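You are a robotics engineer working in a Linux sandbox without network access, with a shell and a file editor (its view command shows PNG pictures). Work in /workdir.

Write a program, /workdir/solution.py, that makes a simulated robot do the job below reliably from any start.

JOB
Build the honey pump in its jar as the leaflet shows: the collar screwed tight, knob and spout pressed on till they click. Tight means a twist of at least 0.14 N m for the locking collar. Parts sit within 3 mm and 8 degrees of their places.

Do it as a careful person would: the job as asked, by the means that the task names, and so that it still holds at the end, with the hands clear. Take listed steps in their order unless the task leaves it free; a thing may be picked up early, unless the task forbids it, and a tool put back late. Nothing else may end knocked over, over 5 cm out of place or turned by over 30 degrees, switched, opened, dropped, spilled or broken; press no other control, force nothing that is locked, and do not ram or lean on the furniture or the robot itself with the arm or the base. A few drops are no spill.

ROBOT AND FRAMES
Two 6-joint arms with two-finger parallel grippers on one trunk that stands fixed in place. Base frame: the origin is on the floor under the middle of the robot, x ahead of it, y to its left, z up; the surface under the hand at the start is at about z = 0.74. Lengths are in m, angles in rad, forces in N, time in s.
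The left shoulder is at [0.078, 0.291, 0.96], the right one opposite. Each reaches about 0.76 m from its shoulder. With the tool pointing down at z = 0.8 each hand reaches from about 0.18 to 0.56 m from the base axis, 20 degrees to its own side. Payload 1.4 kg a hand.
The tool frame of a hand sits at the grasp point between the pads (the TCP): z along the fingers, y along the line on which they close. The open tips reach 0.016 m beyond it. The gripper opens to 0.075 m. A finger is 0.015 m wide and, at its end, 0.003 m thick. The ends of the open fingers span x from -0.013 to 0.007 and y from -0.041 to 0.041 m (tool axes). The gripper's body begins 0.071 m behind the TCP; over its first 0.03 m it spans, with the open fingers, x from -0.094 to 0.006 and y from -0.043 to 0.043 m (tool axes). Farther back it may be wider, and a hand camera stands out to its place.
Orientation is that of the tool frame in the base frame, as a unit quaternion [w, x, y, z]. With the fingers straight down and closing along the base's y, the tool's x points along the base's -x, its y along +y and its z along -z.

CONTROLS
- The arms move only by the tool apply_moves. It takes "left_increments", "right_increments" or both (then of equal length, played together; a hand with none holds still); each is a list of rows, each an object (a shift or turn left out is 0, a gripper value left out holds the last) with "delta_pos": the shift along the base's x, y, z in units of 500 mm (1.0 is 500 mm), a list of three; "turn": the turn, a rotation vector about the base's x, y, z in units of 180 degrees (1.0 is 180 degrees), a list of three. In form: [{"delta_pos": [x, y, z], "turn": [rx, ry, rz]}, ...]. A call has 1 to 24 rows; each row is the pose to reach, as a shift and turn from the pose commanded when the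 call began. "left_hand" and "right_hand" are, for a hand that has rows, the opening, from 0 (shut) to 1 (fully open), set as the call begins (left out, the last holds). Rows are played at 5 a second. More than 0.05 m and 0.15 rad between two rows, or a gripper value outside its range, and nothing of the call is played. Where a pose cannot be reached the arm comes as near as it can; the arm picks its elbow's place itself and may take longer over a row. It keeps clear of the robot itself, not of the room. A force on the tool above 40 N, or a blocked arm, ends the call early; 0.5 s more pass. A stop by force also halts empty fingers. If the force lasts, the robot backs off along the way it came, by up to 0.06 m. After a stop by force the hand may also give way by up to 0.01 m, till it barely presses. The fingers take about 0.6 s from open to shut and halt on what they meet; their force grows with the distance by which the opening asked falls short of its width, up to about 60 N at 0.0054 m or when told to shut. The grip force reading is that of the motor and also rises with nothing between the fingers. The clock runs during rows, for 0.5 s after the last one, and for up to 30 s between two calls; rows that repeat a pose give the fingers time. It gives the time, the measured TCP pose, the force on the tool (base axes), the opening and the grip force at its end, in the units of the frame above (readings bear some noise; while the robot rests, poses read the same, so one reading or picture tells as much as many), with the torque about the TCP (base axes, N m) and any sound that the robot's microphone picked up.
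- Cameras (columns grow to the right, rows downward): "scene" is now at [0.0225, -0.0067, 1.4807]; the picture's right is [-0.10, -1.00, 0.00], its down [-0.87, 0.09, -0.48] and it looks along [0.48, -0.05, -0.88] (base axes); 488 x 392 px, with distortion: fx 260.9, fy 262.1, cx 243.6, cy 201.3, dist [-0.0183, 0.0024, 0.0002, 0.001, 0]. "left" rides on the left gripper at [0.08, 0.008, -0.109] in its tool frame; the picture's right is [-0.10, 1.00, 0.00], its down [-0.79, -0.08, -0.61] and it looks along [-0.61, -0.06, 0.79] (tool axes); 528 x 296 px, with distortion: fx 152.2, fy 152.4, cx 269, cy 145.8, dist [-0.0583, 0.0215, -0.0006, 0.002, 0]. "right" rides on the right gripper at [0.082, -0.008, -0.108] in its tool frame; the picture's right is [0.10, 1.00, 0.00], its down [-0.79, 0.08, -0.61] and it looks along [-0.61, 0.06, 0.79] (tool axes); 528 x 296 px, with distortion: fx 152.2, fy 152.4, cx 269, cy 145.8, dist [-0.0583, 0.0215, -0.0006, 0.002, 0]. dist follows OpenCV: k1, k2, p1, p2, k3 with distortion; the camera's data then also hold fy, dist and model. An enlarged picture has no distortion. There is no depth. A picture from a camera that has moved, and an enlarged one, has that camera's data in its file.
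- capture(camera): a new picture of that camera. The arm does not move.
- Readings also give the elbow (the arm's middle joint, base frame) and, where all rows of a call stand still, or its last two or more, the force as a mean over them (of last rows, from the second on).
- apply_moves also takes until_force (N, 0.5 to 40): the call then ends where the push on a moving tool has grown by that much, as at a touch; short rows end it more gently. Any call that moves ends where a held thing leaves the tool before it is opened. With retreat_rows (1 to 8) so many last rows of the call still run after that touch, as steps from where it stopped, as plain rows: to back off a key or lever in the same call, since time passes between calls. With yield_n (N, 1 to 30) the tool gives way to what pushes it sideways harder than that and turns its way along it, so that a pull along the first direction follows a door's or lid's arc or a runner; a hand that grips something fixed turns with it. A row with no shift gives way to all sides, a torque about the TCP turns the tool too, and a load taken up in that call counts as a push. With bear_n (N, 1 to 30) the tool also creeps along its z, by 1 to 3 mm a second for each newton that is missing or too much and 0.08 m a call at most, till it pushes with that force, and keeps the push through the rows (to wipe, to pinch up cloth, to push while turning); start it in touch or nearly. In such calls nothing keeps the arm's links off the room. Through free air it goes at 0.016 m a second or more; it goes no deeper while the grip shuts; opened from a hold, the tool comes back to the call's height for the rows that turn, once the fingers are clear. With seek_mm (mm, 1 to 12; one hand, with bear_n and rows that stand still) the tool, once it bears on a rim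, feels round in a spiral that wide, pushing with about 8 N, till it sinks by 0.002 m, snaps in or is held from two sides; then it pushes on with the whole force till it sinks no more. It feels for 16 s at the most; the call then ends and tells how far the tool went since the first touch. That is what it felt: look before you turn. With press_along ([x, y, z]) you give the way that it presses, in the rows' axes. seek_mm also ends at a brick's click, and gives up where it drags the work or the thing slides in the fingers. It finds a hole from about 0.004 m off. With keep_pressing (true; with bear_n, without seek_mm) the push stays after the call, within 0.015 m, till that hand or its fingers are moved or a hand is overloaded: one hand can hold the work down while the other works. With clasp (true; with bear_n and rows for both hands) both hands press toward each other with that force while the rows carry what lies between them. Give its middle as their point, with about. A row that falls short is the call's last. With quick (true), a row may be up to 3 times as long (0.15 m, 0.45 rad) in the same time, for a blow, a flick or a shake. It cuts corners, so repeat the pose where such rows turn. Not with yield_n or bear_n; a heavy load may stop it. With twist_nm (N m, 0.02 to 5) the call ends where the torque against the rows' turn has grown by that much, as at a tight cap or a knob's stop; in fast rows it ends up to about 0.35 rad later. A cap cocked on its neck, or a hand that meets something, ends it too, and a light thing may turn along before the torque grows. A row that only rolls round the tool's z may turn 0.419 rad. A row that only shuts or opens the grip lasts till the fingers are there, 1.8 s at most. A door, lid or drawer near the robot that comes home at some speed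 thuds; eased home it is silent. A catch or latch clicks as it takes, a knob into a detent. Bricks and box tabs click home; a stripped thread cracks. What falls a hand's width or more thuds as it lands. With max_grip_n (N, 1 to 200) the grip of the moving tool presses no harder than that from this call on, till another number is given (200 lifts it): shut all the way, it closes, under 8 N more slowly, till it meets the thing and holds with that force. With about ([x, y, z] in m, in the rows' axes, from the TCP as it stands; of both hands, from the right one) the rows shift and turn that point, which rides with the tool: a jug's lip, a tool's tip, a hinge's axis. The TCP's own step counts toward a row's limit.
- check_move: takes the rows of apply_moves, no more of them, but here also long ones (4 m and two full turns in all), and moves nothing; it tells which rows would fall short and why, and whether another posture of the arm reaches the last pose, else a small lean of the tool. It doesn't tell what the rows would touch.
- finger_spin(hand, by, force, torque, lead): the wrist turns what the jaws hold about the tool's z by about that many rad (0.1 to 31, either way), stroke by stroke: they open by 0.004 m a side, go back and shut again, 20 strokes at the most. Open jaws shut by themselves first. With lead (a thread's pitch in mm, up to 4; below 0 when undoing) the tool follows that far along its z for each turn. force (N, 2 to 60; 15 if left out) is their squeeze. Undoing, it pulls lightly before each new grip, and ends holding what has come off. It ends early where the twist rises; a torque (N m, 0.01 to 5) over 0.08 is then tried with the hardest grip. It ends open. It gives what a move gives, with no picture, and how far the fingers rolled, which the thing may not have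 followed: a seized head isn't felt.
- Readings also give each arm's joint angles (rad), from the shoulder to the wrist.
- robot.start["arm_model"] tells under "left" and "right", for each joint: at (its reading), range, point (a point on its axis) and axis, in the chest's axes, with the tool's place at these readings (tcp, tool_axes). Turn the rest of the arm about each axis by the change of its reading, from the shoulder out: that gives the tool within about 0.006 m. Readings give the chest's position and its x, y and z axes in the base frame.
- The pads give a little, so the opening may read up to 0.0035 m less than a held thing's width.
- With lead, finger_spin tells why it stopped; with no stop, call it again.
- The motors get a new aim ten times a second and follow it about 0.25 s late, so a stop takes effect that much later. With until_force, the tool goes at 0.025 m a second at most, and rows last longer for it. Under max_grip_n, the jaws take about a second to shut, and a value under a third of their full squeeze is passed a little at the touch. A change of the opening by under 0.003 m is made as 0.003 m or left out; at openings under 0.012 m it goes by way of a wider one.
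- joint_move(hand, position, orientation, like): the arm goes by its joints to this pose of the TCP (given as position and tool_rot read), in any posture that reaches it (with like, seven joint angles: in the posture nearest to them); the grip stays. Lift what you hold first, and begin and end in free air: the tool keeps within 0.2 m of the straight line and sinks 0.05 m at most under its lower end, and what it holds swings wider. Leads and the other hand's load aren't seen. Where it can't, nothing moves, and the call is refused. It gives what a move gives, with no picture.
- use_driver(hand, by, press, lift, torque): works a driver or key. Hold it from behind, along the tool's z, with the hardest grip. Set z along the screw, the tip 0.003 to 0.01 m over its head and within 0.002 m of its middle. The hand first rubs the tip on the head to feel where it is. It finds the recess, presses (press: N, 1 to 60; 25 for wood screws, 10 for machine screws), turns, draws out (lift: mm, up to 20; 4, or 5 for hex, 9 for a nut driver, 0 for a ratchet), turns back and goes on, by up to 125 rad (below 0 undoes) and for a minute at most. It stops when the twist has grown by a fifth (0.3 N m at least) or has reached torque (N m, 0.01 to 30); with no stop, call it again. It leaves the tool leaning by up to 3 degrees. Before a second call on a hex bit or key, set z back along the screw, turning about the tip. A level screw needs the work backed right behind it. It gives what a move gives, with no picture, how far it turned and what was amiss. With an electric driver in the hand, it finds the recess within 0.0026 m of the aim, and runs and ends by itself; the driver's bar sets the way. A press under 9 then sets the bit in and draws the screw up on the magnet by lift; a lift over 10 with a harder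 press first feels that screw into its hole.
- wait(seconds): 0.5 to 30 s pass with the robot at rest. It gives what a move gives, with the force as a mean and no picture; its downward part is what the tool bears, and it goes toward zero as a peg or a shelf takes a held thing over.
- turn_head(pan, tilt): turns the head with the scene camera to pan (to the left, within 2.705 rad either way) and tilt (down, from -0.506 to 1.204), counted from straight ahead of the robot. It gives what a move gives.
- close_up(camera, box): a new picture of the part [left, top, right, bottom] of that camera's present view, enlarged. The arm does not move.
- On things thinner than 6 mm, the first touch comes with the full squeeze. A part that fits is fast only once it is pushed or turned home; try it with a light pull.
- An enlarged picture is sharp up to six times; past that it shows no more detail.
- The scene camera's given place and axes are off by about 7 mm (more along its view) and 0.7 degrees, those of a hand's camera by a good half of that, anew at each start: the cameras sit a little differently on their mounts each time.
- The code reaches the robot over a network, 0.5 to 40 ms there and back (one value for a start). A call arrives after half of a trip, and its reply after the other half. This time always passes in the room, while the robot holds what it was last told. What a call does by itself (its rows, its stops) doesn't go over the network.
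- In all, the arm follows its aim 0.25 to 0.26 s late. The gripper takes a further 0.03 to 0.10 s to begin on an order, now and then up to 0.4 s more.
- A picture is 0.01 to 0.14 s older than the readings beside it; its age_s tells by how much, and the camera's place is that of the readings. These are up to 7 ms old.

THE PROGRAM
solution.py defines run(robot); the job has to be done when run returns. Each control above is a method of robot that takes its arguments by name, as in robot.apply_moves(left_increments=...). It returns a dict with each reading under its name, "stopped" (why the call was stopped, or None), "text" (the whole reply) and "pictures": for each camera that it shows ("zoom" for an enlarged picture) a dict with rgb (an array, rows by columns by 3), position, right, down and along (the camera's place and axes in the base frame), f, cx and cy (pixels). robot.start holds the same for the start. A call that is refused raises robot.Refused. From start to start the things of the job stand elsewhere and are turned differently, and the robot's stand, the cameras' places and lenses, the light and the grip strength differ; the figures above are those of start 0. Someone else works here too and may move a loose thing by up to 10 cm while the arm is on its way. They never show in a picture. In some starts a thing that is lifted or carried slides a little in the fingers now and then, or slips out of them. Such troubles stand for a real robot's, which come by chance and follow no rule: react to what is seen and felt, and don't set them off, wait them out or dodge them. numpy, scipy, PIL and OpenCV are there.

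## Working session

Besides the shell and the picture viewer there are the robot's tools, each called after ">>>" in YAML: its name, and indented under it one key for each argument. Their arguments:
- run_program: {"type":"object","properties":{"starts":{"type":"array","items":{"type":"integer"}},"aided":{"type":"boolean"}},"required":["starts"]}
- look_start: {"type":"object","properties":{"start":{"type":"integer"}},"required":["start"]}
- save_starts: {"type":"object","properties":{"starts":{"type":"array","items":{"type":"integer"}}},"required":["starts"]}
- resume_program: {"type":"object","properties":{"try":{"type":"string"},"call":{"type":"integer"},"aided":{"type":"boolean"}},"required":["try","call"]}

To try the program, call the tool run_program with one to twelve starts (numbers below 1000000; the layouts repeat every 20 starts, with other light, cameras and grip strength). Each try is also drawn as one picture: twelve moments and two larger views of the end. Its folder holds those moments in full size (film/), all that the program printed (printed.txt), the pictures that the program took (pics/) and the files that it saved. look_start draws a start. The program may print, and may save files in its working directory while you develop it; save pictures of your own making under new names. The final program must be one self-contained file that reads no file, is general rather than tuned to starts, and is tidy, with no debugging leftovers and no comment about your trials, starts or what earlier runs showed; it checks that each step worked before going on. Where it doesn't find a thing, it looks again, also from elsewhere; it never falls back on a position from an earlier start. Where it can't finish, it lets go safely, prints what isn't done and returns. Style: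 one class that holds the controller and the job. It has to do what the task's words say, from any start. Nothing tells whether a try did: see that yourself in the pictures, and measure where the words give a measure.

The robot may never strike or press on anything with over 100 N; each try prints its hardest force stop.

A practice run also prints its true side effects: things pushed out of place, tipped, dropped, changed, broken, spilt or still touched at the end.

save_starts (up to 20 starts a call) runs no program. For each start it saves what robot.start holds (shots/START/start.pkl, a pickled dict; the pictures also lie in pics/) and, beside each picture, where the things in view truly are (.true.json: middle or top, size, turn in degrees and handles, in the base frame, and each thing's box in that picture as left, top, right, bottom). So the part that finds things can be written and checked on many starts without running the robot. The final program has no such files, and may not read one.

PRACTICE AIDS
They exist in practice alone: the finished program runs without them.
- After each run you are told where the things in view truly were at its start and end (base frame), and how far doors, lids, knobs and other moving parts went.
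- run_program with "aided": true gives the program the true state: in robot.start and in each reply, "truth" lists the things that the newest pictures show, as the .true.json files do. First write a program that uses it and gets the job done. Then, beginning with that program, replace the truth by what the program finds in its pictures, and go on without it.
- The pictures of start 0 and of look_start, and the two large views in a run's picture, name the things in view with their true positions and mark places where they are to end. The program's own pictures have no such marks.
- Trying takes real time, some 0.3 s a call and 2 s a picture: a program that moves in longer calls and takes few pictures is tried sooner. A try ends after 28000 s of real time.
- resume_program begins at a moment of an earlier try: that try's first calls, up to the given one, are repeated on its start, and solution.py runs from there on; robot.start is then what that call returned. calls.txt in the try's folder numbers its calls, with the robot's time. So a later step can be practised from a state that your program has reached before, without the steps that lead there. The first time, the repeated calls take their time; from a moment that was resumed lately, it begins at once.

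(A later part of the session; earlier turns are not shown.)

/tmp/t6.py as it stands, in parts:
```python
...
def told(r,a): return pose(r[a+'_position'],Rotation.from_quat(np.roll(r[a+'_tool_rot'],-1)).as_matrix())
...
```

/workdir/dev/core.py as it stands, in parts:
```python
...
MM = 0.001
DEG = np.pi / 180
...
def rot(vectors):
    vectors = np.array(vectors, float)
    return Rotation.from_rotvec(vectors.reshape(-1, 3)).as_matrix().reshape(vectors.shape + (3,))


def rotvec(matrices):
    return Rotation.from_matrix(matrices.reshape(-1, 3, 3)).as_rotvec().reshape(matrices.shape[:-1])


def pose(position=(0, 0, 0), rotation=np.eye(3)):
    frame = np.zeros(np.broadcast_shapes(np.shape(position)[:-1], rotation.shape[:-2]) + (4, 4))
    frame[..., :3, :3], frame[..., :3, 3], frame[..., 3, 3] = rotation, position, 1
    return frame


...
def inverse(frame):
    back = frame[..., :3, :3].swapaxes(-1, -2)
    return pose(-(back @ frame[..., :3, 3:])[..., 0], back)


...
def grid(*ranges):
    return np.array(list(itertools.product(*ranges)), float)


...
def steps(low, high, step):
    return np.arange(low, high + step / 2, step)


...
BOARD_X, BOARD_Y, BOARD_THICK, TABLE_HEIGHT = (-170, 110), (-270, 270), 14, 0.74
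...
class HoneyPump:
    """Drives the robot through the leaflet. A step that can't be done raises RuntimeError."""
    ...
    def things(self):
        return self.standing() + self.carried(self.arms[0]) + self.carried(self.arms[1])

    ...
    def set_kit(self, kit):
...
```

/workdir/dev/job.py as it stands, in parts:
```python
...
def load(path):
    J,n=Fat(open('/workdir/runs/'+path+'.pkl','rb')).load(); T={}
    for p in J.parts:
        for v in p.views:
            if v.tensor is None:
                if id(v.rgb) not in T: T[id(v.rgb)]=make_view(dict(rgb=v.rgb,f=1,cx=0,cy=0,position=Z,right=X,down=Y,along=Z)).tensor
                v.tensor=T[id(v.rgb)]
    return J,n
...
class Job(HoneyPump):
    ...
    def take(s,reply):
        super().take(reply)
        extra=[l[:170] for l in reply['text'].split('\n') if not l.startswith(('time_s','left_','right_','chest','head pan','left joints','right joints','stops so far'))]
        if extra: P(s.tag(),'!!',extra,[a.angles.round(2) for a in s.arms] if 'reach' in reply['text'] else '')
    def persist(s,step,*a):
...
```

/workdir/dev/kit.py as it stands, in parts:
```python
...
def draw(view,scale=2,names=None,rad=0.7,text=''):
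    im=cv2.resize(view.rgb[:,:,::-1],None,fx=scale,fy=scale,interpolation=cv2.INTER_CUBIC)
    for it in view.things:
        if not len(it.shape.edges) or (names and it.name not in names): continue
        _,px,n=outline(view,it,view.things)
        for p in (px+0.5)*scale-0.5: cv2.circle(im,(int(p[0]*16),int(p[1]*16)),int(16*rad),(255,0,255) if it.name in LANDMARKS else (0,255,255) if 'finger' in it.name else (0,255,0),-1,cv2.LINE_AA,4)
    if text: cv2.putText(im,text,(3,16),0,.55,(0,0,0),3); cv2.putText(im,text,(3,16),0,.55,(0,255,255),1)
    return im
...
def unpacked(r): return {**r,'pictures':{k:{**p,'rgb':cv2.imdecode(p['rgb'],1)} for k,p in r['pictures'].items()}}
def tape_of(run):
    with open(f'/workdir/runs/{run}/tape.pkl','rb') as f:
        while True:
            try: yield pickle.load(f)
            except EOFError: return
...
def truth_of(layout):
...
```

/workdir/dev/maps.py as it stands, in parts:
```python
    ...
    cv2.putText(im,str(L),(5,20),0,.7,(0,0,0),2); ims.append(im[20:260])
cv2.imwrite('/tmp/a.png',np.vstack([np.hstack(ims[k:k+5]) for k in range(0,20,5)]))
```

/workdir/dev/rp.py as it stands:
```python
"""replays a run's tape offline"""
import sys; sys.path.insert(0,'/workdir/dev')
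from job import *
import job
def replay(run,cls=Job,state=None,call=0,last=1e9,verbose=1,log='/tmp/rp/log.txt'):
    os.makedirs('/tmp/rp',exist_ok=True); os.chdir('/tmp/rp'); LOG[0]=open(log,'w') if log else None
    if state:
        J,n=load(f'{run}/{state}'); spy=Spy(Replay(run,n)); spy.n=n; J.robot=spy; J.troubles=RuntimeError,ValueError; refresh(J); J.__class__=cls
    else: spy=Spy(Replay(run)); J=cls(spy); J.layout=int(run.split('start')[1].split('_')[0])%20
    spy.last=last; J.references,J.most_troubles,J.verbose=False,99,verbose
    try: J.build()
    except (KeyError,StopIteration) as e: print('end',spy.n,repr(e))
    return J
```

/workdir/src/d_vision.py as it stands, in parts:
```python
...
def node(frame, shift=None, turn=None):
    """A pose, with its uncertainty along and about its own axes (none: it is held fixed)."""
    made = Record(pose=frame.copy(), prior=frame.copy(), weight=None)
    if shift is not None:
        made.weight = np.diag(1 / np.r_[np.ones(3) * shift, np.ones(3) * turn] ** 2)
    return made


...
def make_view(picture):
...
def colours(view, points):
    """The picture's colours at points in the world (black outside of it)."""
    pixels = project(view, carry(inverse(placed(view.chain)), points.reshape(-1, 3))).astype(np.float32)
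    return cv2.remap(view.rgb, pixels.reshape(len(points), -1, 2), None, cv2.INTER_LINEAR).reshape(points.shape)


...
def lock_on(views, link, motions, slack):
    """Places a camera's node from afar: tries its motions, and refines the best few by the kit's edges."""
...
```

>>> run_program:
  starts: [1000,43,3001,3004,3005,3006,3034,46]

```text
start 1000: the program ran to its end; ended at 57 s after 41 calls; force stops 0; side effects: none; picture: runs/066_start1000/film.png
truly, at the start (base frame, m): pump body middle [0.565, 0.084, 0.81], turned 104.0 degrees; valve ball middle [0.34, 0.17, 0.768], turned -90.0 degrees; valve ball middle [0.34, 0.08, 0.768], turned -90.0 degrees; pump spring middle [0.398, 0.25, 0.767], turned -44.0 degrees; pump plunger middle [0.459, 0.147, 0.796], turned -19.0 degrees; jar lid middle [0.53, -0.26, 0.768], turned -83.0 degrees; portion ring middle [0.316, -0.119, 0.759], turned 73.0 degrees; locking collar middle [0.426, -0.319, 0.761], turned 44.0 degrees; pump knob middle [0.573, -0.069, 0.766], turned 153.0 degrees; pump spout middle [0.281, 0.003, 0.757], turned 167.0 degrees; honey jar middle [0.465, -0.035, 0.799], turned -90.0 degrees; pump board middle [0.435, -0.035, 0.77], turned -90.0 degrees; green staff t-shirt middle [0.45, -0.455, 0.784], its own corners (two of the hem, then the upper outer ends) [[0.354, -0.473, 0.742], [0.465, -0.439, 0.741], [0.356, -0.553, 0.749], [0.374, -0.393, 0.741]], the middle of its top edge [0.556, -0.485, 0.746], 12% lying open
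truly, at the end (base frame, m): pump body middle [0.565, 0.084, 0.81], turned 104.0 degrees; valve ball middle [0.34, 0.17, 0.768], turned -90.0 degrees; pump spring middle [0.398, 0.25, 0.767], turned -44.0 degrees; pump plunger middle [0.459, 0.147, 0.796], turned -19.0 degrees; jar lid middle [0.53, -0.26, 0.768], turned -83.0 degrees; portion ring middle [0.316, -0.119, 0.759], turned 73.0 degrees; locking collar middle [0.426, -0.319, 0.761], turned 44.0 degrees; pump knob middle [0.573, -0.069, 0.766], turned 153.0 degrees; pump spout middle [0.281, 0.003, 0.757], turned 167.0 degrees; green staff t-shirt middle [0.45, -0.455, 0.784], its own corners (two of the hem, then the upper outer ends) [[0.354, -0.473, 0.742], [0.465, -0.439, 0.741], [0.356, -0.553, 0.749], [0.374, -0.393, 0.741]], the middle of its top edge [0.556, -0.485, 0.746], 12% lying open; folded green t-shirt middle [0.455, -0.794, 0.769], turned -89.0 degrees
real 108 cpu 24 mem 765

start 43: the program ran to its end; ended at 63 s after 43 calls; force stops 0; side effects: none; picture: runs/066_start43/film.png
truly, at the start (base frame, m): pump body middle [0.421, 0.097, 0.81], turned -10.0 degrees; valve ball middle [0.29, 0.12, 0.768], turned -90.0 degrees; valve ball middle [0.29, 0.03, 0.768], turned -90.0 degrees; pump spring middle [0.538, 0.128, 0.767], turned -32.0 degrees; pump plunger middle [0.451, 0.179, 0.796], turned -64.0 degrees; jar lid middle [0.492, -0.3, 0.768], turned 6.0 degrees; portion ring middle [0.336, -0.082, 0.759], turned -25.0 degrees; locking collar middle [0.228, -0.26, 0.761], turned -5.0 degrees; pump knob middle [0.367, -0.341, 0.766], turned 110.0 degrees; pump spout middle [0.238, -0.356, 0.752], turned -119.0 degrees; honey jar middle [0.415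, -0.085, 0.799], turned -90.0 degrees; pump board middle [0.385, -0.085, 0.77], turned -90.0 degrees; green staff t-shirt middle [0.4, -0.505, 0.784], its own corners (two of the hem, then the upper outer ends) [[0.304, -0.523, 0.742], [0.415, -0.489, 0.741], [0.306, -0.603, 0.749], [0.324, -0.443, 0.741]], the middle of its top edge [0.506, -0.535, 0.746], 12% lying open
truly, at the end (base frame, m): pump body middle [0.421, 0.097, 0.81], turned -10.0 degrees; valve ball middle [0.29, 0.12, 0.768], turned -90.0 degrees; valve ball middle [0.29, 0.03, 0.768], turned -90.0 degrees; pump spring middle [0.538, 0.128, 0.767], turned -32.0 degrees; pump plunger middle [0.451, 0.179, 0.796], turned -64.0 degrees; jar lid middle [0.492, -0.3, 0.768], turned 6.0 degrees; portion ring middle [0.336, -0.082, 0.759], turned -25.0 degrees; locking collar middle [0.228, -0.26, 0.761], turned -5.0 degrees; pump knob middle [0.367, -0.341, 0.766], turned 110.0 degrees; pump spout middle [0.238, -0.356, 0.752], turned -119.0 degrees; green staff t-shirt middle [0.4, -0.505, 0.784], its own corners (two of the hem, then the upper outer ends) [[0.304, -0.523, 0.742], [0.415, -0.489, 0.741], [0.306, -0.603, 0.749], [0.324, -0.443, 0.741]], the middle of its top edge [0.506, -0.535, 0.746], 12% lying open
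real 107 cpu 24 mem 795

start 3001: the program ran to its end; ended at 55 s after 41 calls; force stops 0; side effects: none; picture: runs/066_start3001/film.png
truly, at the start (base frame, m): pump body middle [0.669, 0.083, 0.81], turned 71.0 degrees; valve ball middle [0.44, 0.12, 0.768], turned -90.0 degrees; valve ball middle [0.44, 0.03, 0.768], turned -90.0 degrees; pump spring middle [0.477, 0.053, 0.781], turned 20.0 degrees; pump plunger middle [0.496, 0.197, 0.782], turned 69.0 degrees; jar lid middle [0.547, -0.312, 0.768], turned 93.0 degrees; portion ring middle [0.381, -0.305, 0.745], turned 59.0 degrees; locking collar middle [0.45, -0.331, 0.767], turned -20.0 degrees; pump knob middle [0.385, -0.04, 0.761], turned -153.0 degrees; pump spout middle [0.392, -0.21, 0.766], turned 19.0 degrees; green staff t-shirt middle [0.55, -0.505, 0.784], its own corners (two of the hem, then the upper outer ends) [[0.454, -0.523, 0.742], [0.565, -0.489, 0.741], [0.456, -0.603, 0.749], [0.474, -0.443, 0.741]], the middle of its top edge [0.656, -0.535, 0.746], 12% lying open; honey jar middle [0.565, -0.085, 0.799], turned -90.0 degrees; pump board middle [0.535, -0.085, 0.77], turned -90.0 degrees
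truly, at the end (base frame, m): pump body middle [0.669, 0.083, 0.81], turned 71.0 degrees; valve ball middle [0.44, 0.12, 0.768], turned -90.0 degrees; valve ball middle [0.44, 0.03, 0.768], turned -90.0 degrees; pump spring middle [0.477, 0.053, 0.781], turned 20.0 degrees; pump plunger middle [0.496, 0.197, 0.782], turned 69.0 degrees; jar lid middle [0.547, -0.312, 0.768], turned 93.0 degrees; portion ring middle [0.381, -0.305, 0.745], turned 59.0 degrees; locking collar middle [0.45, -0.331, 0.767], turned -20.0 degrees; pump knob middle [0.385, -0.04, 0.761], turned -153.0 degrees; pump spout middle [0.392, -0.21, 0.766], turned 19.0 degrees; green staff t-shirt middle [0.55, -0.505, 0.784], its own corners (two of the hem, then the upper outer ends) [[0.454, -0.523, 0.742], [0.565, -0.489, 0.741], [0.456, -0.603, 0.749], [0.474, -0.443, 0.741]], the middle of its top edge [0.656, -0.535, 0.746], 12% lying open
real 108 cpu 25 mem 769

start 3004: the program ran to its end; ended at 54 s after 41 calls; force stops 0; side effects: none; picture: runs/066_start3004/film.png
truly, at the start (base frame, m): pump body middle [0.695, 0.123, 0.759], turned 128.0 degrees; valve ball middle [0.39, 0.07, 0.768], turned -90.0 degrees; valve ball middle [0.39, -0.02, 0.768], turned -90.0 degrees; pump spring middle [0.427, 0.047, 0.781], turned -79.0 degrees; pump plunger middle [0.55, -0.032, 0.796], turned -107.0 degrees; jar lid middle [0.55, -0.31, 0.768], turned -90.0 degrees; portion ring middle [0.325, -0.159, 0.745], turned 28.0 degrees; locking collar middle [0.641, -0.246, 0.761], turned 117.0 degrees; pump knob middle [0.371, -0.097, 0.766], turned 16.0 degrees; pump spout middle [0.438, -0.345, 0.766], turned 122.0 degrees; green staff t-shirt middle [0.5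, -0.555, 0.784], its own corners (two of the hem, then the upper outer ends) [[0.404, -0.573, 0.742], [0.515, -0.539, 0.741], [0.406, -0.653, 0.749], [0.424, -0.493, 0.741]], the middle of its top edge [0.606, -0.585, 0.746], 12% lying open
truly, at the end (base frame, m): pump body middle [0.695, 0.123, 0.759], turned 128.0 degrees; valve ball middle [0.39, 0.07, 0.768], turned -90.0 degrees; valve ball middle [0.39, -0.02, 0.768], turned -90.0 degrees; pump spring middle [0.427, 0.047, 0.781], turned -79.0 degrees; pump plunger middle [0.55, -0.032, 0.796], turned -107.0 degrees; jar lid middle [0.55, -0.31, 0.768], turned -90.0 degrees; portion ring middle [0.325, -0.159, 0.745], turned 28.0 degrees; locking collar middle [0.641, -0.246, 0.761], turned 117.0 degrees; pump knob middle [0.371, -0.097, 0.766], turned 16.0 degrees; pump spout middle [0.438, -0.345, 0.766], turned 122.0 degrees; green staff t-shirt middle [0.5, -0.555, 0.784], its own corners (two of the hem, then the upper outer ends) [[0.404, -0.573, 0.742], [0.515, -0.539, 0.741], [0.406, -0.653, 0.749], [0.424, -0.493, 0.741]], the middle of its top edge [0.606, -0.585, 0.746], 12% lying open
real 107 cpu 23 mem 792

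start 3005: the program ran to its end; ended at 53 s after 39 calls; force stops 0; side effects: none; picture: runs/066_start3005/film.png
truly, at the start (base frame, m): pump body middle [0.618, 0.223, 0.81], turned 170.0 degrees; valve ball middle [0.44, 0.27, 0.768], turned -90.0 degrees; valve ball middle [0.44, 0.18, 0.768], turned -90.0 degrees; pump spring middle [0.691, 0.233, 0.767], turned 13.0 degrees; pump plunger middle [0.467, 0.233, 0.796], turned -36.0 degrees; jar lid middle [0.6, -0.11, 0.768], turned -90.0 degrees; portion ring middle [0.47, -0.222, 0.745], turned -41.0 degrees; locking collar middle [0.386, -0.206, 0.76], turned -30.0 degrees; pump knob middle [0.407, 0.131, 0.766], turned -49.0 degrees; pump spout middle [0.475, -0.106, 0.766], turned -57.0 degrees; honey jar middle [0.565, 0.065, 0.799], turned -90.0 degrees; pump board middle [0.535, 0.065, 0.77], turned -90.0 degrees
truly, at the end (base frame, m): pump body middle [0.618, 0.223, 0.81], turned 170.0 degrees; valve ball middle [0.44, 0.27, 0.768], turned -90.0 degrees; valve ball middle [0.44, 0.18, 0.768], turned -90.0 degrees; pump spring middle [0.691, 0.233, 0.767], turned 13.0 degrees; pump plunger middle [0.467, 0.233, 0.796], turned -36.0 degrees; jar lid middle [0.6, -0.11, 0.768], turned -90.0 degrees; portion ring middle [0.47, -0.222, 0.745], turned -41.0 degrees; locking collar middle [0.386, -0.206, 0.76], turned -30.0 degrees; pump knob middle [0.407, 0.131, 0.766], turned -49.0 degrees; pump spout middle [0.475, -0.106, 0.766], turned -57.0 degrees; green staff t-shirt middle [0.55, -0.355, 0.784], its own corners (two of the hem, then the upper outer ends) [[0.454, -0.373, 0.742], [0.565, -0.339, 0.741], [0.456, -0.453, 0.749], [0.474, -0.293, 0.741]], the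 middle of its top edge [0.656, -0.385, 0.746], 12% lying open
real 97 cpu 26 mem 769

start 3006: the program ran to its end; ended at 53 s after 40 calls; force stops 0; side effects: none; picture: runs/066_start3006/film.png
truly, at the start (base frame, m): pump body middle [0.613, 0.1, 0.81], turned 26.0 degrees; valve ball middle [0.39, 0.12, 0.768], turned -90.0 degrees; valve ball middle [0.39, 0.03, 0.768], turned -90.0 degrees; pump spring middle [0.425, 0.157, 0.781], turned 116.0 degrees; pump plunger middle [0.538, 0.154, 0.796], turned 150.0 degrees; jar lid middle [0.562, -0.31, 0.768], turned 49.0 degrees; portion ring middle [0.423, -0.215, 0.759], turned 116.0 degrees; pump knob middle [0.376, -0.022, 0.766], turned 75.0 degrees; pump spout middle [0.341, -0.245, 0.76], turned -176.0 degrees; honey jar middle [0.515, -0.085, 0.799], turned -90.0 degrees; pump board middle [0.485, -0.085, 0.77], turned -90.0 degrees
truly, at the end (base frame, m): pump body middle [0.613, 0.1, 0.81], turned 26.0 degrees; valve ball middle [0.39, 0.12, 0.768], turned -90.0 degrees; valve ball middle [0.39, 0.03, 0.768], turned -90.0 degrees; pump spring middle [0.425, 0.157, 0.781], turned 116.0 degrees; pump plunger middle [0.538, 0.154, 0.796], turned 150.0 degrees; jar lid middle [0.562, -0.31, 0.768], turned 49.0 degrees; portion ring middle [0.423, -0.215, 0.759], turned 116.0 degrees; locking collar middle [0.601, -0.141, 0.767], turned 91.0 degrees; pump knob middle [0.376, -0.022, 0.766], turned 75.0 degrees; pump spout middle [0.341, -0.245, 0.76], turned -176.0 degrees; green staff t-shirt middle [0.5, -0.505, 0.784], its own corners (two of the hem, then the upper outer ends) [[0.405, -0.522, 0.742], [0.515, -0.489, 0.741], [0.406, -0.603, 0.749], [0.424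, -0.443, 0.741]], the middle of its top edge [0.606, -0.535, 0.746], 12% lying open
real 111 cpu 24 mem 770

start 3034: the program ran to its end; ended at 55 s after 40 calls; force stops 0; side effects: none; picture: runs/066_start3034/film.png
truly, at the start (base frame, m): pump body middle [0.647, 0.329, 0.81], turned -139.0 degrees; valve ball middle [0.44, 0.27, 0.768], turned -90.0 degrees; valve ball middle [0.44, 0.18, 0.768], turned -90.0 degrees; pump spring middle [0.414, 0.307, 0.781], turned -57.0 degrees; pump plunger middle [0.573, 0.183, 0.796], turned 18.0 degrees; jar lid middle [0.642, -0.11, 0.768], turned 166.0 degrees; portion ring middle [0.38, 0.155, 0.745], turned 117.0 degrees; locking collar middle [0.514, -0.221, 0.761], turned -12.0 degrees; pump knob middle [0.438, -0.252, 0.752], turned 171.0 degrees; pump spout middle [0.382, -0.058, 0.755], turned 180.0 degrees; green staff t-shirt middle [0.55, -0.355, 0.784], its own corners (two of the hem, then the upper outer ends) [[0.454, -0.373, 0.742], [0.565, -0.339, 0.741], [0.456, -0.453, 0.749], [0.474, -0.293, 0.741]], the middle of its top edge [0.656, -0.385, 0.746], 12% lying open; honey jar middle [0.565, 0.065, 0.799], turned -90.0 degrees; pump board middle [0.535, 0.065, 0.77], turned -90.0 degrees; folded green t-shirt middle [0.555, -0.694, 0.769], turned -89.0 degrees
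truly, at the end (base frame, m): pump body middle [0.647, 0.329, 0.81], turned -139.0 degrees; valve ball middle [0.44, 0.27, 0.768], turned -90.0 degrees; valve ball middle [0.44, 0.18, 0.768], turned -90.0 degrees; pump spring middle [0.414, 0.307, 0.781], turned -57.0 degrees; pump plunger middle [0.573, 0.183, 0.796], turned 18.0 degrees; jar lid middle [0.642, -0.11, 0.768], turned 166.0 degrees; portion ring middle [0.38, 0.155, 0.745], turned 117.0 degrees; locking collar middle [0.514, -0.221, 0.761], turned -12.0 degrees; pump knob middle [0.438, -0.252, 0.752], turned 171.0 degrees; pump spout middle [0.382, -0.058, 0.755], turned 180.0 degrees; green staff t-shirt middle [0.55, -0.355, 0.784], its own corners (two of the hem, then the upper outer ends) [[0.454, -0.373, 0.742], [0.565, -0.339, 0.741], [0.456, -0.453, 0.749], [0.474, -0.293, 0.741]], the middle of its top edge [0.656, -0.385, 0.746], 12% lying open; folded green t-shirt middle [0.555, -0.694, 0.769], turned -89.0 degrees
real 106 cpu 24 mem 807

start 46: the program ran to its end; ended at 105 s after 115 calls; force stops 0; side effects: none; picture: runs/066_start46/film.png
truly, at the start (base frame, m): pump body middle [0.613, 0.1, 0.81], turned 26.0 degrees; valve ball middle [0.39, 0.12, 0.768], turned -90.0 degrees; valve ball middle [0.39, 0.03, 0.768], turned -90.0 degrees; pump spring middle [0.425, 0.157, 0.781], turned 116.0 degrees; pump plunger middle [0.538, 0.154, 0.796], turned 150.0 degrees; jar lid middle [0.562, -0.31, 0.768], turned 48.0 degrees; portion ring middle [0.423, -0.215, 0.759], turned 116.0 degrees; pump knob middle [0.376, -0.022, 0.766], turned 75.0 degrees; pump spout middle [0.341, -0.245, 0.76], turned -176.0 degrees; honey jar middle [0.515,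 -0.085, 0.799], turned -90.0 degrees; pump board middle [0.485, -0.085, 0.77], turned -90.0 degrees
truly, at the end (base frame, m): pump body middle [0.613, 0.1, 0.81], turned 26.0 degrees; valve ball middle [0.39, 0.12, 0.768], turned -90.0 degrees; valve ball middle [0.39, 0.03, 0.768], turned -90.0 degrees; pump spring middle [0.425, 0.157, 0.781], turned 116.0 degrees; pump plunger middle [0.538, 0.154, 0.796], turned 150.0 degrees; jar lid middle [0.562, -0.31, 0.768], turned 48.0 degrees; portion ring middle [0.423, -0.215, 0.759], turned 116.0 degrees; locking collar middle [0.601, -0.141, 0.767], turned 91.0 degrees; pump knob middle [0.376, -0.022, 0.766], turned 75.0 degrees; pump spout middle [0.341, -0.245, 0.76], turned -176.0 degrees; green staff t-shirt middle [0.5, -0.505, 0.784], its own corners (two of the hem, then the upper outer ends) [[0.404, -0.523, 0.742], [0.515, -0.489, 0.741], [0.406, -0.603, 0.749], [0.424, -0.443, 0.741]], the middle of its top edge [0.606, -0.535, 0.746], 12% lying open
Trouble: the left camera did not make out the kit.
Trouble: the left camera did not make out the kit.
Trouble: the left camera did not make out the kit.
Trouble: the left camera did not make out the kit.
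Trouble: the left camera did not make out the kit.
Trouble: the left camera did not make out the kit.
Trouble: the left camera did not make out the kit.
Trouble: the left camera did not make out the kit.
real 131 cpu 18 mem 512
```

```bash
cd /workdir && for s in 1000 43 3001 3004 3005 3006 3034; do echo "== $s"; cut -c1-230 runs/066_start$s/log.txt | grep -v "state\|DONE" | head -14; done; echo == 46; cut -c1-200 runs/066_start46/log.txt | head -30
```

```text
== 1000
   scene agreement 0.74
rests [array([1.2, 0.1, 1.6, 1.4, 0. , 0. ]), array([-0.8,  0.1,  1.6,  1.4,  0. ,  0. ])] kit at [ 0.0145 -0.017  -0.0596]
   scene agreement 0.73
[21]   look left LOCK 0.75 tilt 15 head 18 moved [ 7.   8.3 10.4  2.3  1.5 -1.9] sd 35.1 5.38 kit 0.74 0.82 n 913 [-1.04  0.14  1.77  1.18  0.23  1.84]
[32]   look right LOCK 0.66 tilt 8 head 125 moved [-12.3 -18.5   4.1  -1.1   3.1  -0.2] sd 35.1 5.39 kit 0.65 0.72 n 1194 [0.26 0.38 1.39 1.42 0.13 0.51]
[37] survey 8 body 0.68 0.7/0 | firs 0.15 True | seco 0.39 True | spri 0.44 0.8/0 | plun 0.70 0.8/0 | lid 0.47 0.3/0 | coll 0.33 1.7/126 | ring 1.76 0.7/0 | knob 1.19 0.9/0 | spou 0.39 2.9/0
   scene agreement 0.78
left foot flaw [ 22.6 -16.6 -16.5  -0.7  -1.6  -0.2]
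right foot flaw [ 22.3 -19.  -12.2  -0.3  -1.   -0.8]
== 43
   scene agreement 0.74
rests [array([ 0.8, -0.5,  1.2,  1.3,  0. ,  0. ]), array([-0.8,  0.1,  1.6,  1.4,  0. ,  0. ])] kit at [ 0.0139  0.0041 -0.0296]
   scene agreement 0.73
[21]   look left LOCK 0.84 tilt 15 head 1 moved [ 10.5 -27.3  -4.8   3.   -6.2  -4. ] sd 35.0 5.38 kit 0.83 0.82 n 704 [-1.21  0.03  1.77  1.25  0.23  1.94]
[25]   look left  tilt 15 head 28 moved [ 4.7  1.4  2.2  0.1 -0.2  0.1] sd 6.4 0.51 kit 0.61 0.70 n 827 [-0.85  0.76  0.82  1.41  0.32  1.86]
[33]   look right LOCK 0.70 tilt 15 head -9 moved [  4.9  -6.3 -21.9   1.    0.8   3.2] sd 34.3 5.37 kit 0.68 0.81 n 1007 [ 0.9  -0.44  2.11  1.34 -0.22 -1.99]
[39] survey 8 body 0.44 0.3/0 | firs 0.23 True | seco 0.22 True | spri 0.25 1.2/0 | plun 0.49 0.7/0 | lid 0.54 0.6/0 | coll 0.62 0.2/2 | ring 1.58 0.6/0 | knob 0.66 1.2/0 | spou 0.44 1.5/0
   scene agreement 0.69
left foot flaw [26.5 10.  15.2  0.  -1.5  1.5]
right foot flaw [ 7.9  3.   8.2  0.  -2.1 -0.2]
== 3001
   scene agreement 0.72
rests [array([ 0.8, -0.5,  1.2,  1.3,  0. ,  0. ]), array([-0.8,  0.1,  1.6,  1.4,  0. ,  0. ])] kit at [ 0.0211 -0.0143 -0.0512]
   scene agreement 0.71
[21]   look left LOCK 0.71 tilt 8 head -6 moved [ 6.2 14.4  6.6  1.9 -0.4  0.3] sd 36.5 5.40 kit 0.70 0.76 n 960 [-0.77  0.59  1.06  1.38  0.07  1.84]
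[32]   look right LOCK 0.65 tilt 4 head -0 moved [-11.9 -13.5   1.9   0.7   0.1   2. ] sd 35.6 5.39 kit 0.65 0.69 n 1198 [ 0.24  0.5   1.16  1.42 -0.01  0.25]
[37] survey 8 body 0.60 0.6/0 | firs 0.45 True | seco 0.57 True | spri 0.52 0.5/0 | plun 0.32 0.8/0 | lid 0.58 0.5/0 | coll 0.57 2.0/0 | ring 1.62 1.3/0 | knob 1.54 1.2/1 | spou 0.40 3.2/0
   scene agreement 0.79
left foot flaw [26.  -6.3 -3.3  0.  -1.4 -0.5]
right foot flaw [ 20.  -17.4  -5.1  -0.2  -1.2   0.2]
== 3004
   scene agreement 0.80
rests [array([1.2, 0.1, 1.6, 1.4, 0. , 0. ]), array([-0.8,  0.1,  1.6,  1.4,  0. ,  0. ])] kit at [ 0.0244 -0.0058 -0.064 ]
   scene agreement 0.79
[21]   look left LOCK 0.78 tilt 14 head 14 moved [ 7.7  5.7 19.3  0.7 -0.2 -2.9] sd 36.2 5.40 kit 0.76 0.83 n 895 [-1.04  0.56  1.19  1.32  0.23  1.83]
[32]   look right LOCK 0.68 tilt 5 head 1 moved [-16.6  -9.4  15.5  -2.4   2.7   0.3] sd 35.2 5.39 kit 0.62 0.77 n 1184 [ 0.16  0.29  1.49  1.28 -0.    0.15]
[37] survey 8 body 0.29 1.5/-0 | firs 0.17 True | seco 0.13 True | spri 0.45 0.7/0 | plun 0.30 0.5/0 | lid 0.91 0.4/0 | coll 0.88 1.1/-1 | ring 1.56 0.9/0 | knob 1.77 0.8/0 | spou 0.19 1.5/0
   scene agreement 0.81
left foot flaw [ 20.3  -1.4 -13.6   0.2  -1.5   0.1]
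right foot flaw [ 30.7 -15.6 -17.2  -0.2  -0.9  -0.2]
== 3005
   scene agreement 0.79
rests [array([ 0.8, -0.5,  1.2,  1.3,  0. ,  0. ]), array([-0.8,  0.1,  1.6,  1.4,  0. ,  0. ])] kit at [ 0.0078 -0.0104 -0.048 ]
   scene agreement 0.78
[20]   look left LOCK 0.65 tilt 5 head -2 moved [  4.4 -14.1  -3.7   4.8  -3.1   7.5] sd 35.7 5.39 kit 0.64 0.73 n 1207 [-0.35  0.53  1.09  1.44  0.02 -0.34]
[24]   look left  tilt 25 head -0 moved [-3.1  4.8 -1.2 -0.1 -1.1  0. ] sd 3.8 0.54 kit 0.67 0.71 n 752 [-0.28  0.87  0.63  1.28  0.18 -0.38]
[30]   look right LOCK 0.64 tilt 10 head 61 moved [ -0.1 -10.2  -3.2   1.6  -0.8  -1.3] sd 36.0 5.40 kit 0.61 0.69 n 1220 [0.44 0.61 0.98 1.42 0.11 0.69]
[35] survey 8 body 0.62 0.8/0 | firs 0.55 True | seco 0.33 True | spri 0.22 0.9/0 | plun 0.66 1.0/0 | lid 0.83 0.5/0 | coll 0.55 1.9/-1 | ring 0.47 2.1/0 | knob 1.65 1.0/0 | spou 0.48 3.4/0
   scene agreement 0.82
left foot flaw [-14.4  -4.4  -4.3   0.2  -1.3   0.3]
right foot flaw [  6.3 -11.1  -1.3  -0.3  -1.6   0.3]
== 3006
   scene agreement 0.75
rests [array([ 0.4, -0.5,  1.2,  1.3,  0. ,  0. ]), array([-0.8,  0.1,  1.6,  1.4,  0. ,  0. ])] kit at [ 0.0026 -0.0157 -0.0546]
   scene agreement 0.74
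[21]   look left LOCK 0.74 tilt 15 head 16 moved [-10.    8.3   4.7   0.2   0.4  -2. ] sd 35.7 5.39 kit 0.72 0.79 n 913 [-1.03  0.36  1.47  1.24  0.23  1.87]
[31]   look right LOCK 0.65 tilt 5 head 1 moved [  8.6 -13.8   3.5  -1.6  -0.4   0.5] sd 35.1 5.38 kit 0.64 0.74 n 1189 [ 0.29  0.24  1.53  1.3  -0.02  0.29]
[36] survey 8 body 0.38 0.7/0 | firs 0.19 True | seco 0.51 True | spri 0.40 0.7/0 | plun 0.52 0.9/0 | lid 0.59 0.8/0 | coll 0.18 True | ring 1.70 1.0/0 | knob 1.96 0.6/0 | spou 0.56 2.4/-1
   scene agreement 0.81
left foot flaw [  3.4  -9.4 -13.3  -0.2  -1.7  -0.2]
right foot flaw [ -1.6 -18.1  -7.8  -0.   -1.6  -0.5]
== 3034
   scene agreement 0.78
rests [array([ 0.8, -0.5,  1.2,  1.3,  0. ,  0. ]), array([-0.8,  0.1,  1.6,  1.4,  0. ,  0. ])] kit at [ 0.0081 -0.0213 -0.0558]
   scene agreement 0.78
[20]   look left LOCK 0.69 tilt 5 head -2 moved [  1.6 -19.7   6.4   1.1   0.4  -0.3] sd 35.7 5.39 kit 0.68 0.75 n 1186 [-0.38  0.54  1.11  1.41  0.02 -0.37]
[31]   look right LOCK 0.70 tilt 9 head 79 moved [  2.5 -20.    2.   -1.5  -1.2   0.7] sd 35.9 5.40 kit 0.69 0.76 n 1157 [0.42 0.65 0.95 1.44 0.14 0.4 ]
[36] survey 8 body 0.44 0.8/0 | firs 0.52 True | seco 0.60 True | spri 0.37 1.0/0 | plun 0.88 0.6/0 | lid 0.55 0.5/0 | coll 0.38 1.5/1 | ring 1.80 0.5/0 | knob 0.44 1.7/-0 | spou 0.39 2.3/-2
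   scene agreement 0.81
left foot flaw [ 10.3 -19.7 -12.4   0.1  -1.3   0.3]
right foot flaw [ -1.7 -24.3  -9.5  -0.3  -1.4  -0.3]
== 46
   scene agreement 0.45
[7] DONE find_kit t=4
rests [array([ 0.8, -0.5,  1.2,  1.3,  0. ,  0. ]), array([-0.8,  0.1,  1.6,  1.4,  0. ,  0. ])] kit at [ 0.0211  0.0438 -0.132 ]
   scene agreement 0.38
[11] KIT MOVED [-0.8 -6.5  0.  -0.   0.  -2.1]
[19] TROUBLE find_parts RuntimeError('the left camera did not make out the kit') place_hand < look < look_over < find_parts
   scene agreement 0.37
[32] TROUBLE find_parts RuntimeError('the left camera did not make out the kit') place_hand < look < look_over < find_parts
   scene agreement 0.37
[37] KIT MOVED [-0.4 -0.5  0.  -0.   0.  -0.4]
[45] TROUBLE find_parts RuntimeError('the left camera did not make out the kit') place_hand < look < look_over < find_parts
   scene agreement 0.37
[58] TROUBLE find_parts RuntimeError('the left camera did not make out the kit') place_hand < look < look_over < find_parts
   scene agreement 0.36
[71] TROUBLE find_parts RuntimeError('the left camera did not make out the kit') place_hand < look < look_over < find_parts
   scene agreement 0.36
[84] TROUBLE find_parts RuntimeError('the left camera did not make out the kit') place_hand < look < look_over < find_parts
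   scene agreement 0.37
[97] TROUBLE find_parts RuntimeError('the left camera did not make out the kit') place_hand < look < look_over < find_parts
   scene agreement 0.37
[110] TROUBLE find_parts RuntimeError('the left camera did not make out the kit') place_hand < look < look_over < find_parts
[111] FAILED find_parts t=104
   scene agreement 0.36
left foot flaw [ 7.   0.  -6.   0.  -1.2  0. ]
right foot flaw [ 7.   0.  -6.   0.  -1.2  0. ]
```

```bash
cd /workdir && export OMP_NUM_THREADS=1 OPENBLAS_NUM_THREADS=1 && cat > /tmp/k.py <<'E'
import sys; sys.path.insert(0,'/workdir/dev')
from rp import *
class K(Short):
    def scene_views(s):
        V=super().scene_views(); s.V=V; return V
    def build(s): s.persist(s.find_kit)
G=core.board_guesses
def g(view,screens):
    r=G(view,screens); K.view=view; print([(x[:3,3].round(3),round(rotvec(x[:3,:3])[2]/DEG)) for x in r])
    rgb=view.rgb.astype(float); R,Gn,B=rgb.transpose(2,0,1); K.mask=((B-R)>0.12*(R+Gn+B+30))&(B>Gn); return r
core.board_guesses=g
J=replay(sys.argv[1],K,log=None)
im=K.view.rgb[:,:,::-1].copy(); m=im.copy(); m[K.mask]=(0,0,255)
cv2.imwrite('/tmp/a.png',np.vstack([np.hstack([im,m,draw(K.view,1)]),np.hstack([draw(v,1) for v in J.V[:3]])]))
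E
python3 /tmp/k.py 066_start46
```

```text
[(array([ 0.455, -0.045,  0.754]), -9), (array([ 0.445, -0.045,  0.754]), -12), (array([ 0.44 , -0.04 ,  0.754]), -15)]
   scene agreement 0.45
[7] DONE find_kit t=4
```

View /tmp/a.png

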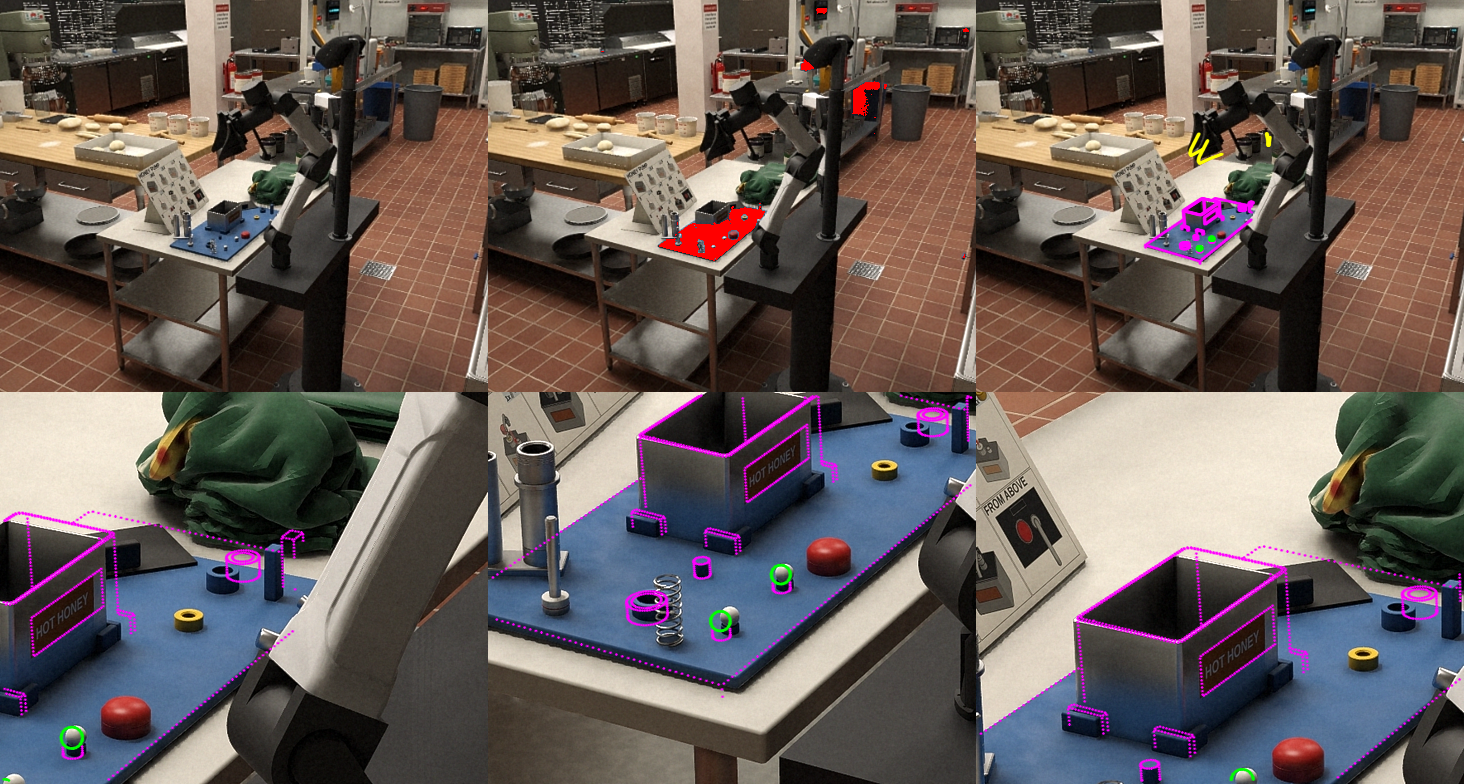

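```bash
cd /workdir && export OMP_NUM_THREADS=1 OPENBLAS_NUM_THREADS=1 && cat > /tmp/g2.py <<'E'
import sys; sys.path.insert(0,'/workdir/dev')
from job import *
class F: Refused=KeyError
def guesses(view,band,win,wout):
    cell, height = 5 * MM, TABLE_HEIGHT + BOARD_THICK * MM
    xs, ys = steps(-0.1, 1.1, cell), steps(-0.8, 0.8, cell)
    red, green, blue = colours(view, grid(xs, ys, [height]).reshape(len(xs), len(ys), 3)).astype(np.float32).T
    bluish = (((blue - red) > 0.12 * (red + green + blue + 30)) & (blue > green)).T.astype(np.float32)
    found=[]
    for yaw in steps(-45, 45, 3) * DEG:
        x, y, _ = (OFF @ rot(yaw * Z)).T / MM
        depth=np.minimum(np.ptp(BOARD_X)/2-np.abs(x-np.mean(BOARD_X)),BOARD_Y[1]-np.abs(y))
        k=np.select([depth>band,depth>0,depth>-band],[1,win,-wout],0)
        cover = cv2.filter2D(bluish, -1, np.float32(k / k.clip(0).sum()).reshape(137, 137))
        row, column = np.unravel_index(cover.argmax(), cover.shape)
        found.append((cover.max(), pose((xs[row], ys[column], height), rot(yaw * Z))))
    return sorted(found, key=lambda item: -item[0])
OFF=grid(steps(-0.34, 0.34, .005), steps(-0.34, 0.34, .005), [0])
cases=[]
if not os.path.exists('/tmp/gcases.pkl'):
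    S=[(int(os.path.basename(d)),pickle.load(open(d+'/start.pkl','rb')),None) for d in sorted(glob.glob('/workdir/shots/*'),key=lambda p:int(os.path.basename(p)))]
    for n in (1000,43,3001,3004,3005,3006,3034,46):
        T=list(itertools.islice(tape_of(f'066_start{n}'),4)); S.append((n,unpacked(T[0][2]),None)); S.append((n,unpacked(T[0][2]),unpacked(T[3][2])))
    s=dict(S[-16][1]); s['pictures']={**s['pictures'],'scene':{**s['pictures']['scene'],'rgb':cv2.imread('/workdir/runs/063_start1000/pics/003_scene.png')[:,:,::-1].copy()}}; S.append((1000,s,None))
    for n,st,rep in S:
        f=F(); f.start=st; J=HoneyPump(f)
        if rep: J.take(rep)
        pic=(rep or st)['pictures']['scene']; v=make_view(pic); K=pose(np.array(truth_of(n%20)['jar']['centre'])*(1,1,0)+(0,0,.754))
        J.set_kit(K); cam=node(inverse(K)@v.told,7*MM,.7*DEG); v.chain,v.things=(cam,),J.things(); room='head pan, tilt' not in st
        R=60 if room else 24; M=pose(grid(*[steps(-R,R,4)*MM]*2,[0])); a=lock_on([v],cam,inverse(cam.pose)@M@cam.pose,10*MM)
        A=v.told@inverse(cam.pose); e=v.told[:3,3]; o=A[:3,3]; ref=e+(o-e)*(e[2]-.754)/(e[2]-o[2])
        cases.append((f'{n}{"r"*room}{"*"*bool(rep)}',pic,ref,a))
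    pickle.dump(cases,open('/tmp/gcases.pkl','wb'))
cases=pickle.load(open('/tmp/gcases.pkl','rb'))
print('low ref',[(c[0],round(c[3],2)) for c in cases if c[3]<.45])
for par in eval(sys.argv[1]):
    bad=[];E=[];C=[]
    for name,pic,ref,a in cases:
        g=guesses(make_view(pic),*par); d=np.r_[(g[0][1][:2,3]-ref[:2])/MM,rotvec(g[0][1][:3,:3])[2]/DEG].round().astype(int); E.append(d); C.append(g[0][0])
        if abs(d[:2]).max()>20 or abs(d[2])>3: bad.append(f'{name}{d.tolist()}')
    print(par,'mean',np.mean(E,0).round(1),'sd',np.std(E,0).round(1),'min cover %.2f'%min(C),*bad)
E
time python3 /tmp/g2.py "[(20,1,0),(20,3,2),(25,5,5),(15,8,8)]"
```

```text
Traceback (most recent call last):
  File "/tmp/g2.py", line 27, in <module>
    if rep: J.take(rep)
            ~~~~~~^^^^^
  File "/workdir/dev/core.py", line 1146, in take
    angles = joint_angles(inverse(arm.shoulder) @ self.told_tool(arm.name))
                                                  ~~~~~~~~~~~~~~^^^^^^^^^^
  File "/workdir/dev/core.py", line 1139, in told_tool
    turn = Rotation.from_quat(np.roll(self.reply[name + "_tool_rot"], -1))
                                      ~~~~~~~~~~^^^^^^^^^^^^^^^^^^^^
KeyError: 'left_tool_rot'

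real	1m28.744s
user	1m27.927s
sys	0m0.927s
```

```bash
cd /workdir && export OMP_NUM_THREADS=1 OPENBLAS_NUM_THREADS=1 && sed -i 's/if rep: J.take(rep)/if rep: J.take(rep[0])/; s/unpacked(T\[0\]\[2\]),unpacked(T\[3\]\[2\])))/unpacked(T[0][2]),(T[2][2],unpacked(T[3][2]))))/; s/pic=(rep or st)/pic=(rep[1] if rep else st)/' /tmp/g2.py && time python3 /tmp/g2.py "[(20,1,0),(20,3,2),(25,5,5),(15,8,8)]"
```

```text
low ref [('1000r', np.float64(0.38))]
(20, 1, 0) mean [ 0.6  1.5 -0.2] sd [4.2 5.2 0.9] min cover 0.34 32[-15, 18, -6]
(20, 3, 2) mean [3.1 2.  0. ] sd [3.2 6.6 0. ] min cover 0.36 2r[-8, 25, 0] 17[0, -29, 0] 45[6, -26, 0]
(25, 5, 5) mean [3.3 1.4 0. ] sd [3.1 6.5 0.3] min cover 0.35 2r[-8, 25, 0] 17[0, -29, 0] 45[6, -26, 0]
(15, 8, 8) mean [3.1 2.3 0. ] sd [3.2 6.7 0. ] min cover 0.34 2r[-8, 25, 0] 17[0, -29, 0] 45[6, -26, 0]
real	3m0.342s
user	2m58.633s
sys	0m1.855s
```

```bash
cd /workdir && export OMP_NUM_THREADS=1 OPENBLAS_NUM_THREADS=1 && (python3 /tmp/g2.py "[(20,2,1),(20,1.5,.5),(30,2,1)]" > /tmp/g2.txt &) ; cat > /tmp/k2.py <<'E'
import sys; sys.path.insert(0,'/workdir/dev')
from rp import *
class K(Short):
    def build(s): s.persist(s.find_kit)
G=core.board_guesses
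core.board_guesses=lambda v,s: G(v,[])
for r in sorted(glob.glob('/workdir/runs/0[56]*/tape.pkl')):
    run=r.split('/')[3]
    if run[:3] in ('061','062','066'): continue
    try:
        J=replay(run,K,last=8); LOG[0].flush(); print(run,[l.split()[-1] for l in open('/tmp/rp/log.txt') if 'agreement' in l],end='; ')
    except Exception as e: print(run,'ERR',repr(e)[:50])
E
python3 /tmp/k2.py; sleep 60; cat /tmp/g2.txt
```

```text
055_start65 ['0.80']; 058_start22 ['0.79']; 058_start26 ['0.76']; 058_start37 ['0.79']; 058_start42 ['0.79']; 058_start46 ['0.70']; 058_start57 ['0.76']; 058_start86 ['0.76']; 058_start97 ['0.78']; 059_start103 ['0.73']; 059_start104 ['0.79']; 059_start105 ['0.80']; 059_start111 ['0.77']; 059_start113 ['0.78']; 059_start115 ['0.77']; 059_start118 ['0.77']; 059_start119 ['0.75']; 060_start100 ['0.75']; 060_start101 ['0.76']; 060_start122 ['0.78']; 060_start124 ['0.79']; 060_start125 ['0.80']; 060_start126 ['0.76']; 060_start133 ['0.77']; 060_start137 ['0.76']; low ref [('1000r', np.float64(0.38))]
(20, 2, 1) mean [3.  2.1 0. ] sd [3.2 6.6 0. ] min cover 0.35 2r[-8, 25, 0] 17[0, -29, 0] 45[6, -26, 0]
(20, 1.5, 0.5) mean [2.8 2.4 0. ] sd [3.2 6.5 0. ] min cover 0.35 2r[-8, 25, 0] 17[0, -29, 0] 45[6, -26, 0]
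(30, 2, 1) mean [3.  1.1 0. ] sd [3.2 6.3 0.3] min cover 0.36 17[0, -29, 0] 45[6, -26, 0]
```

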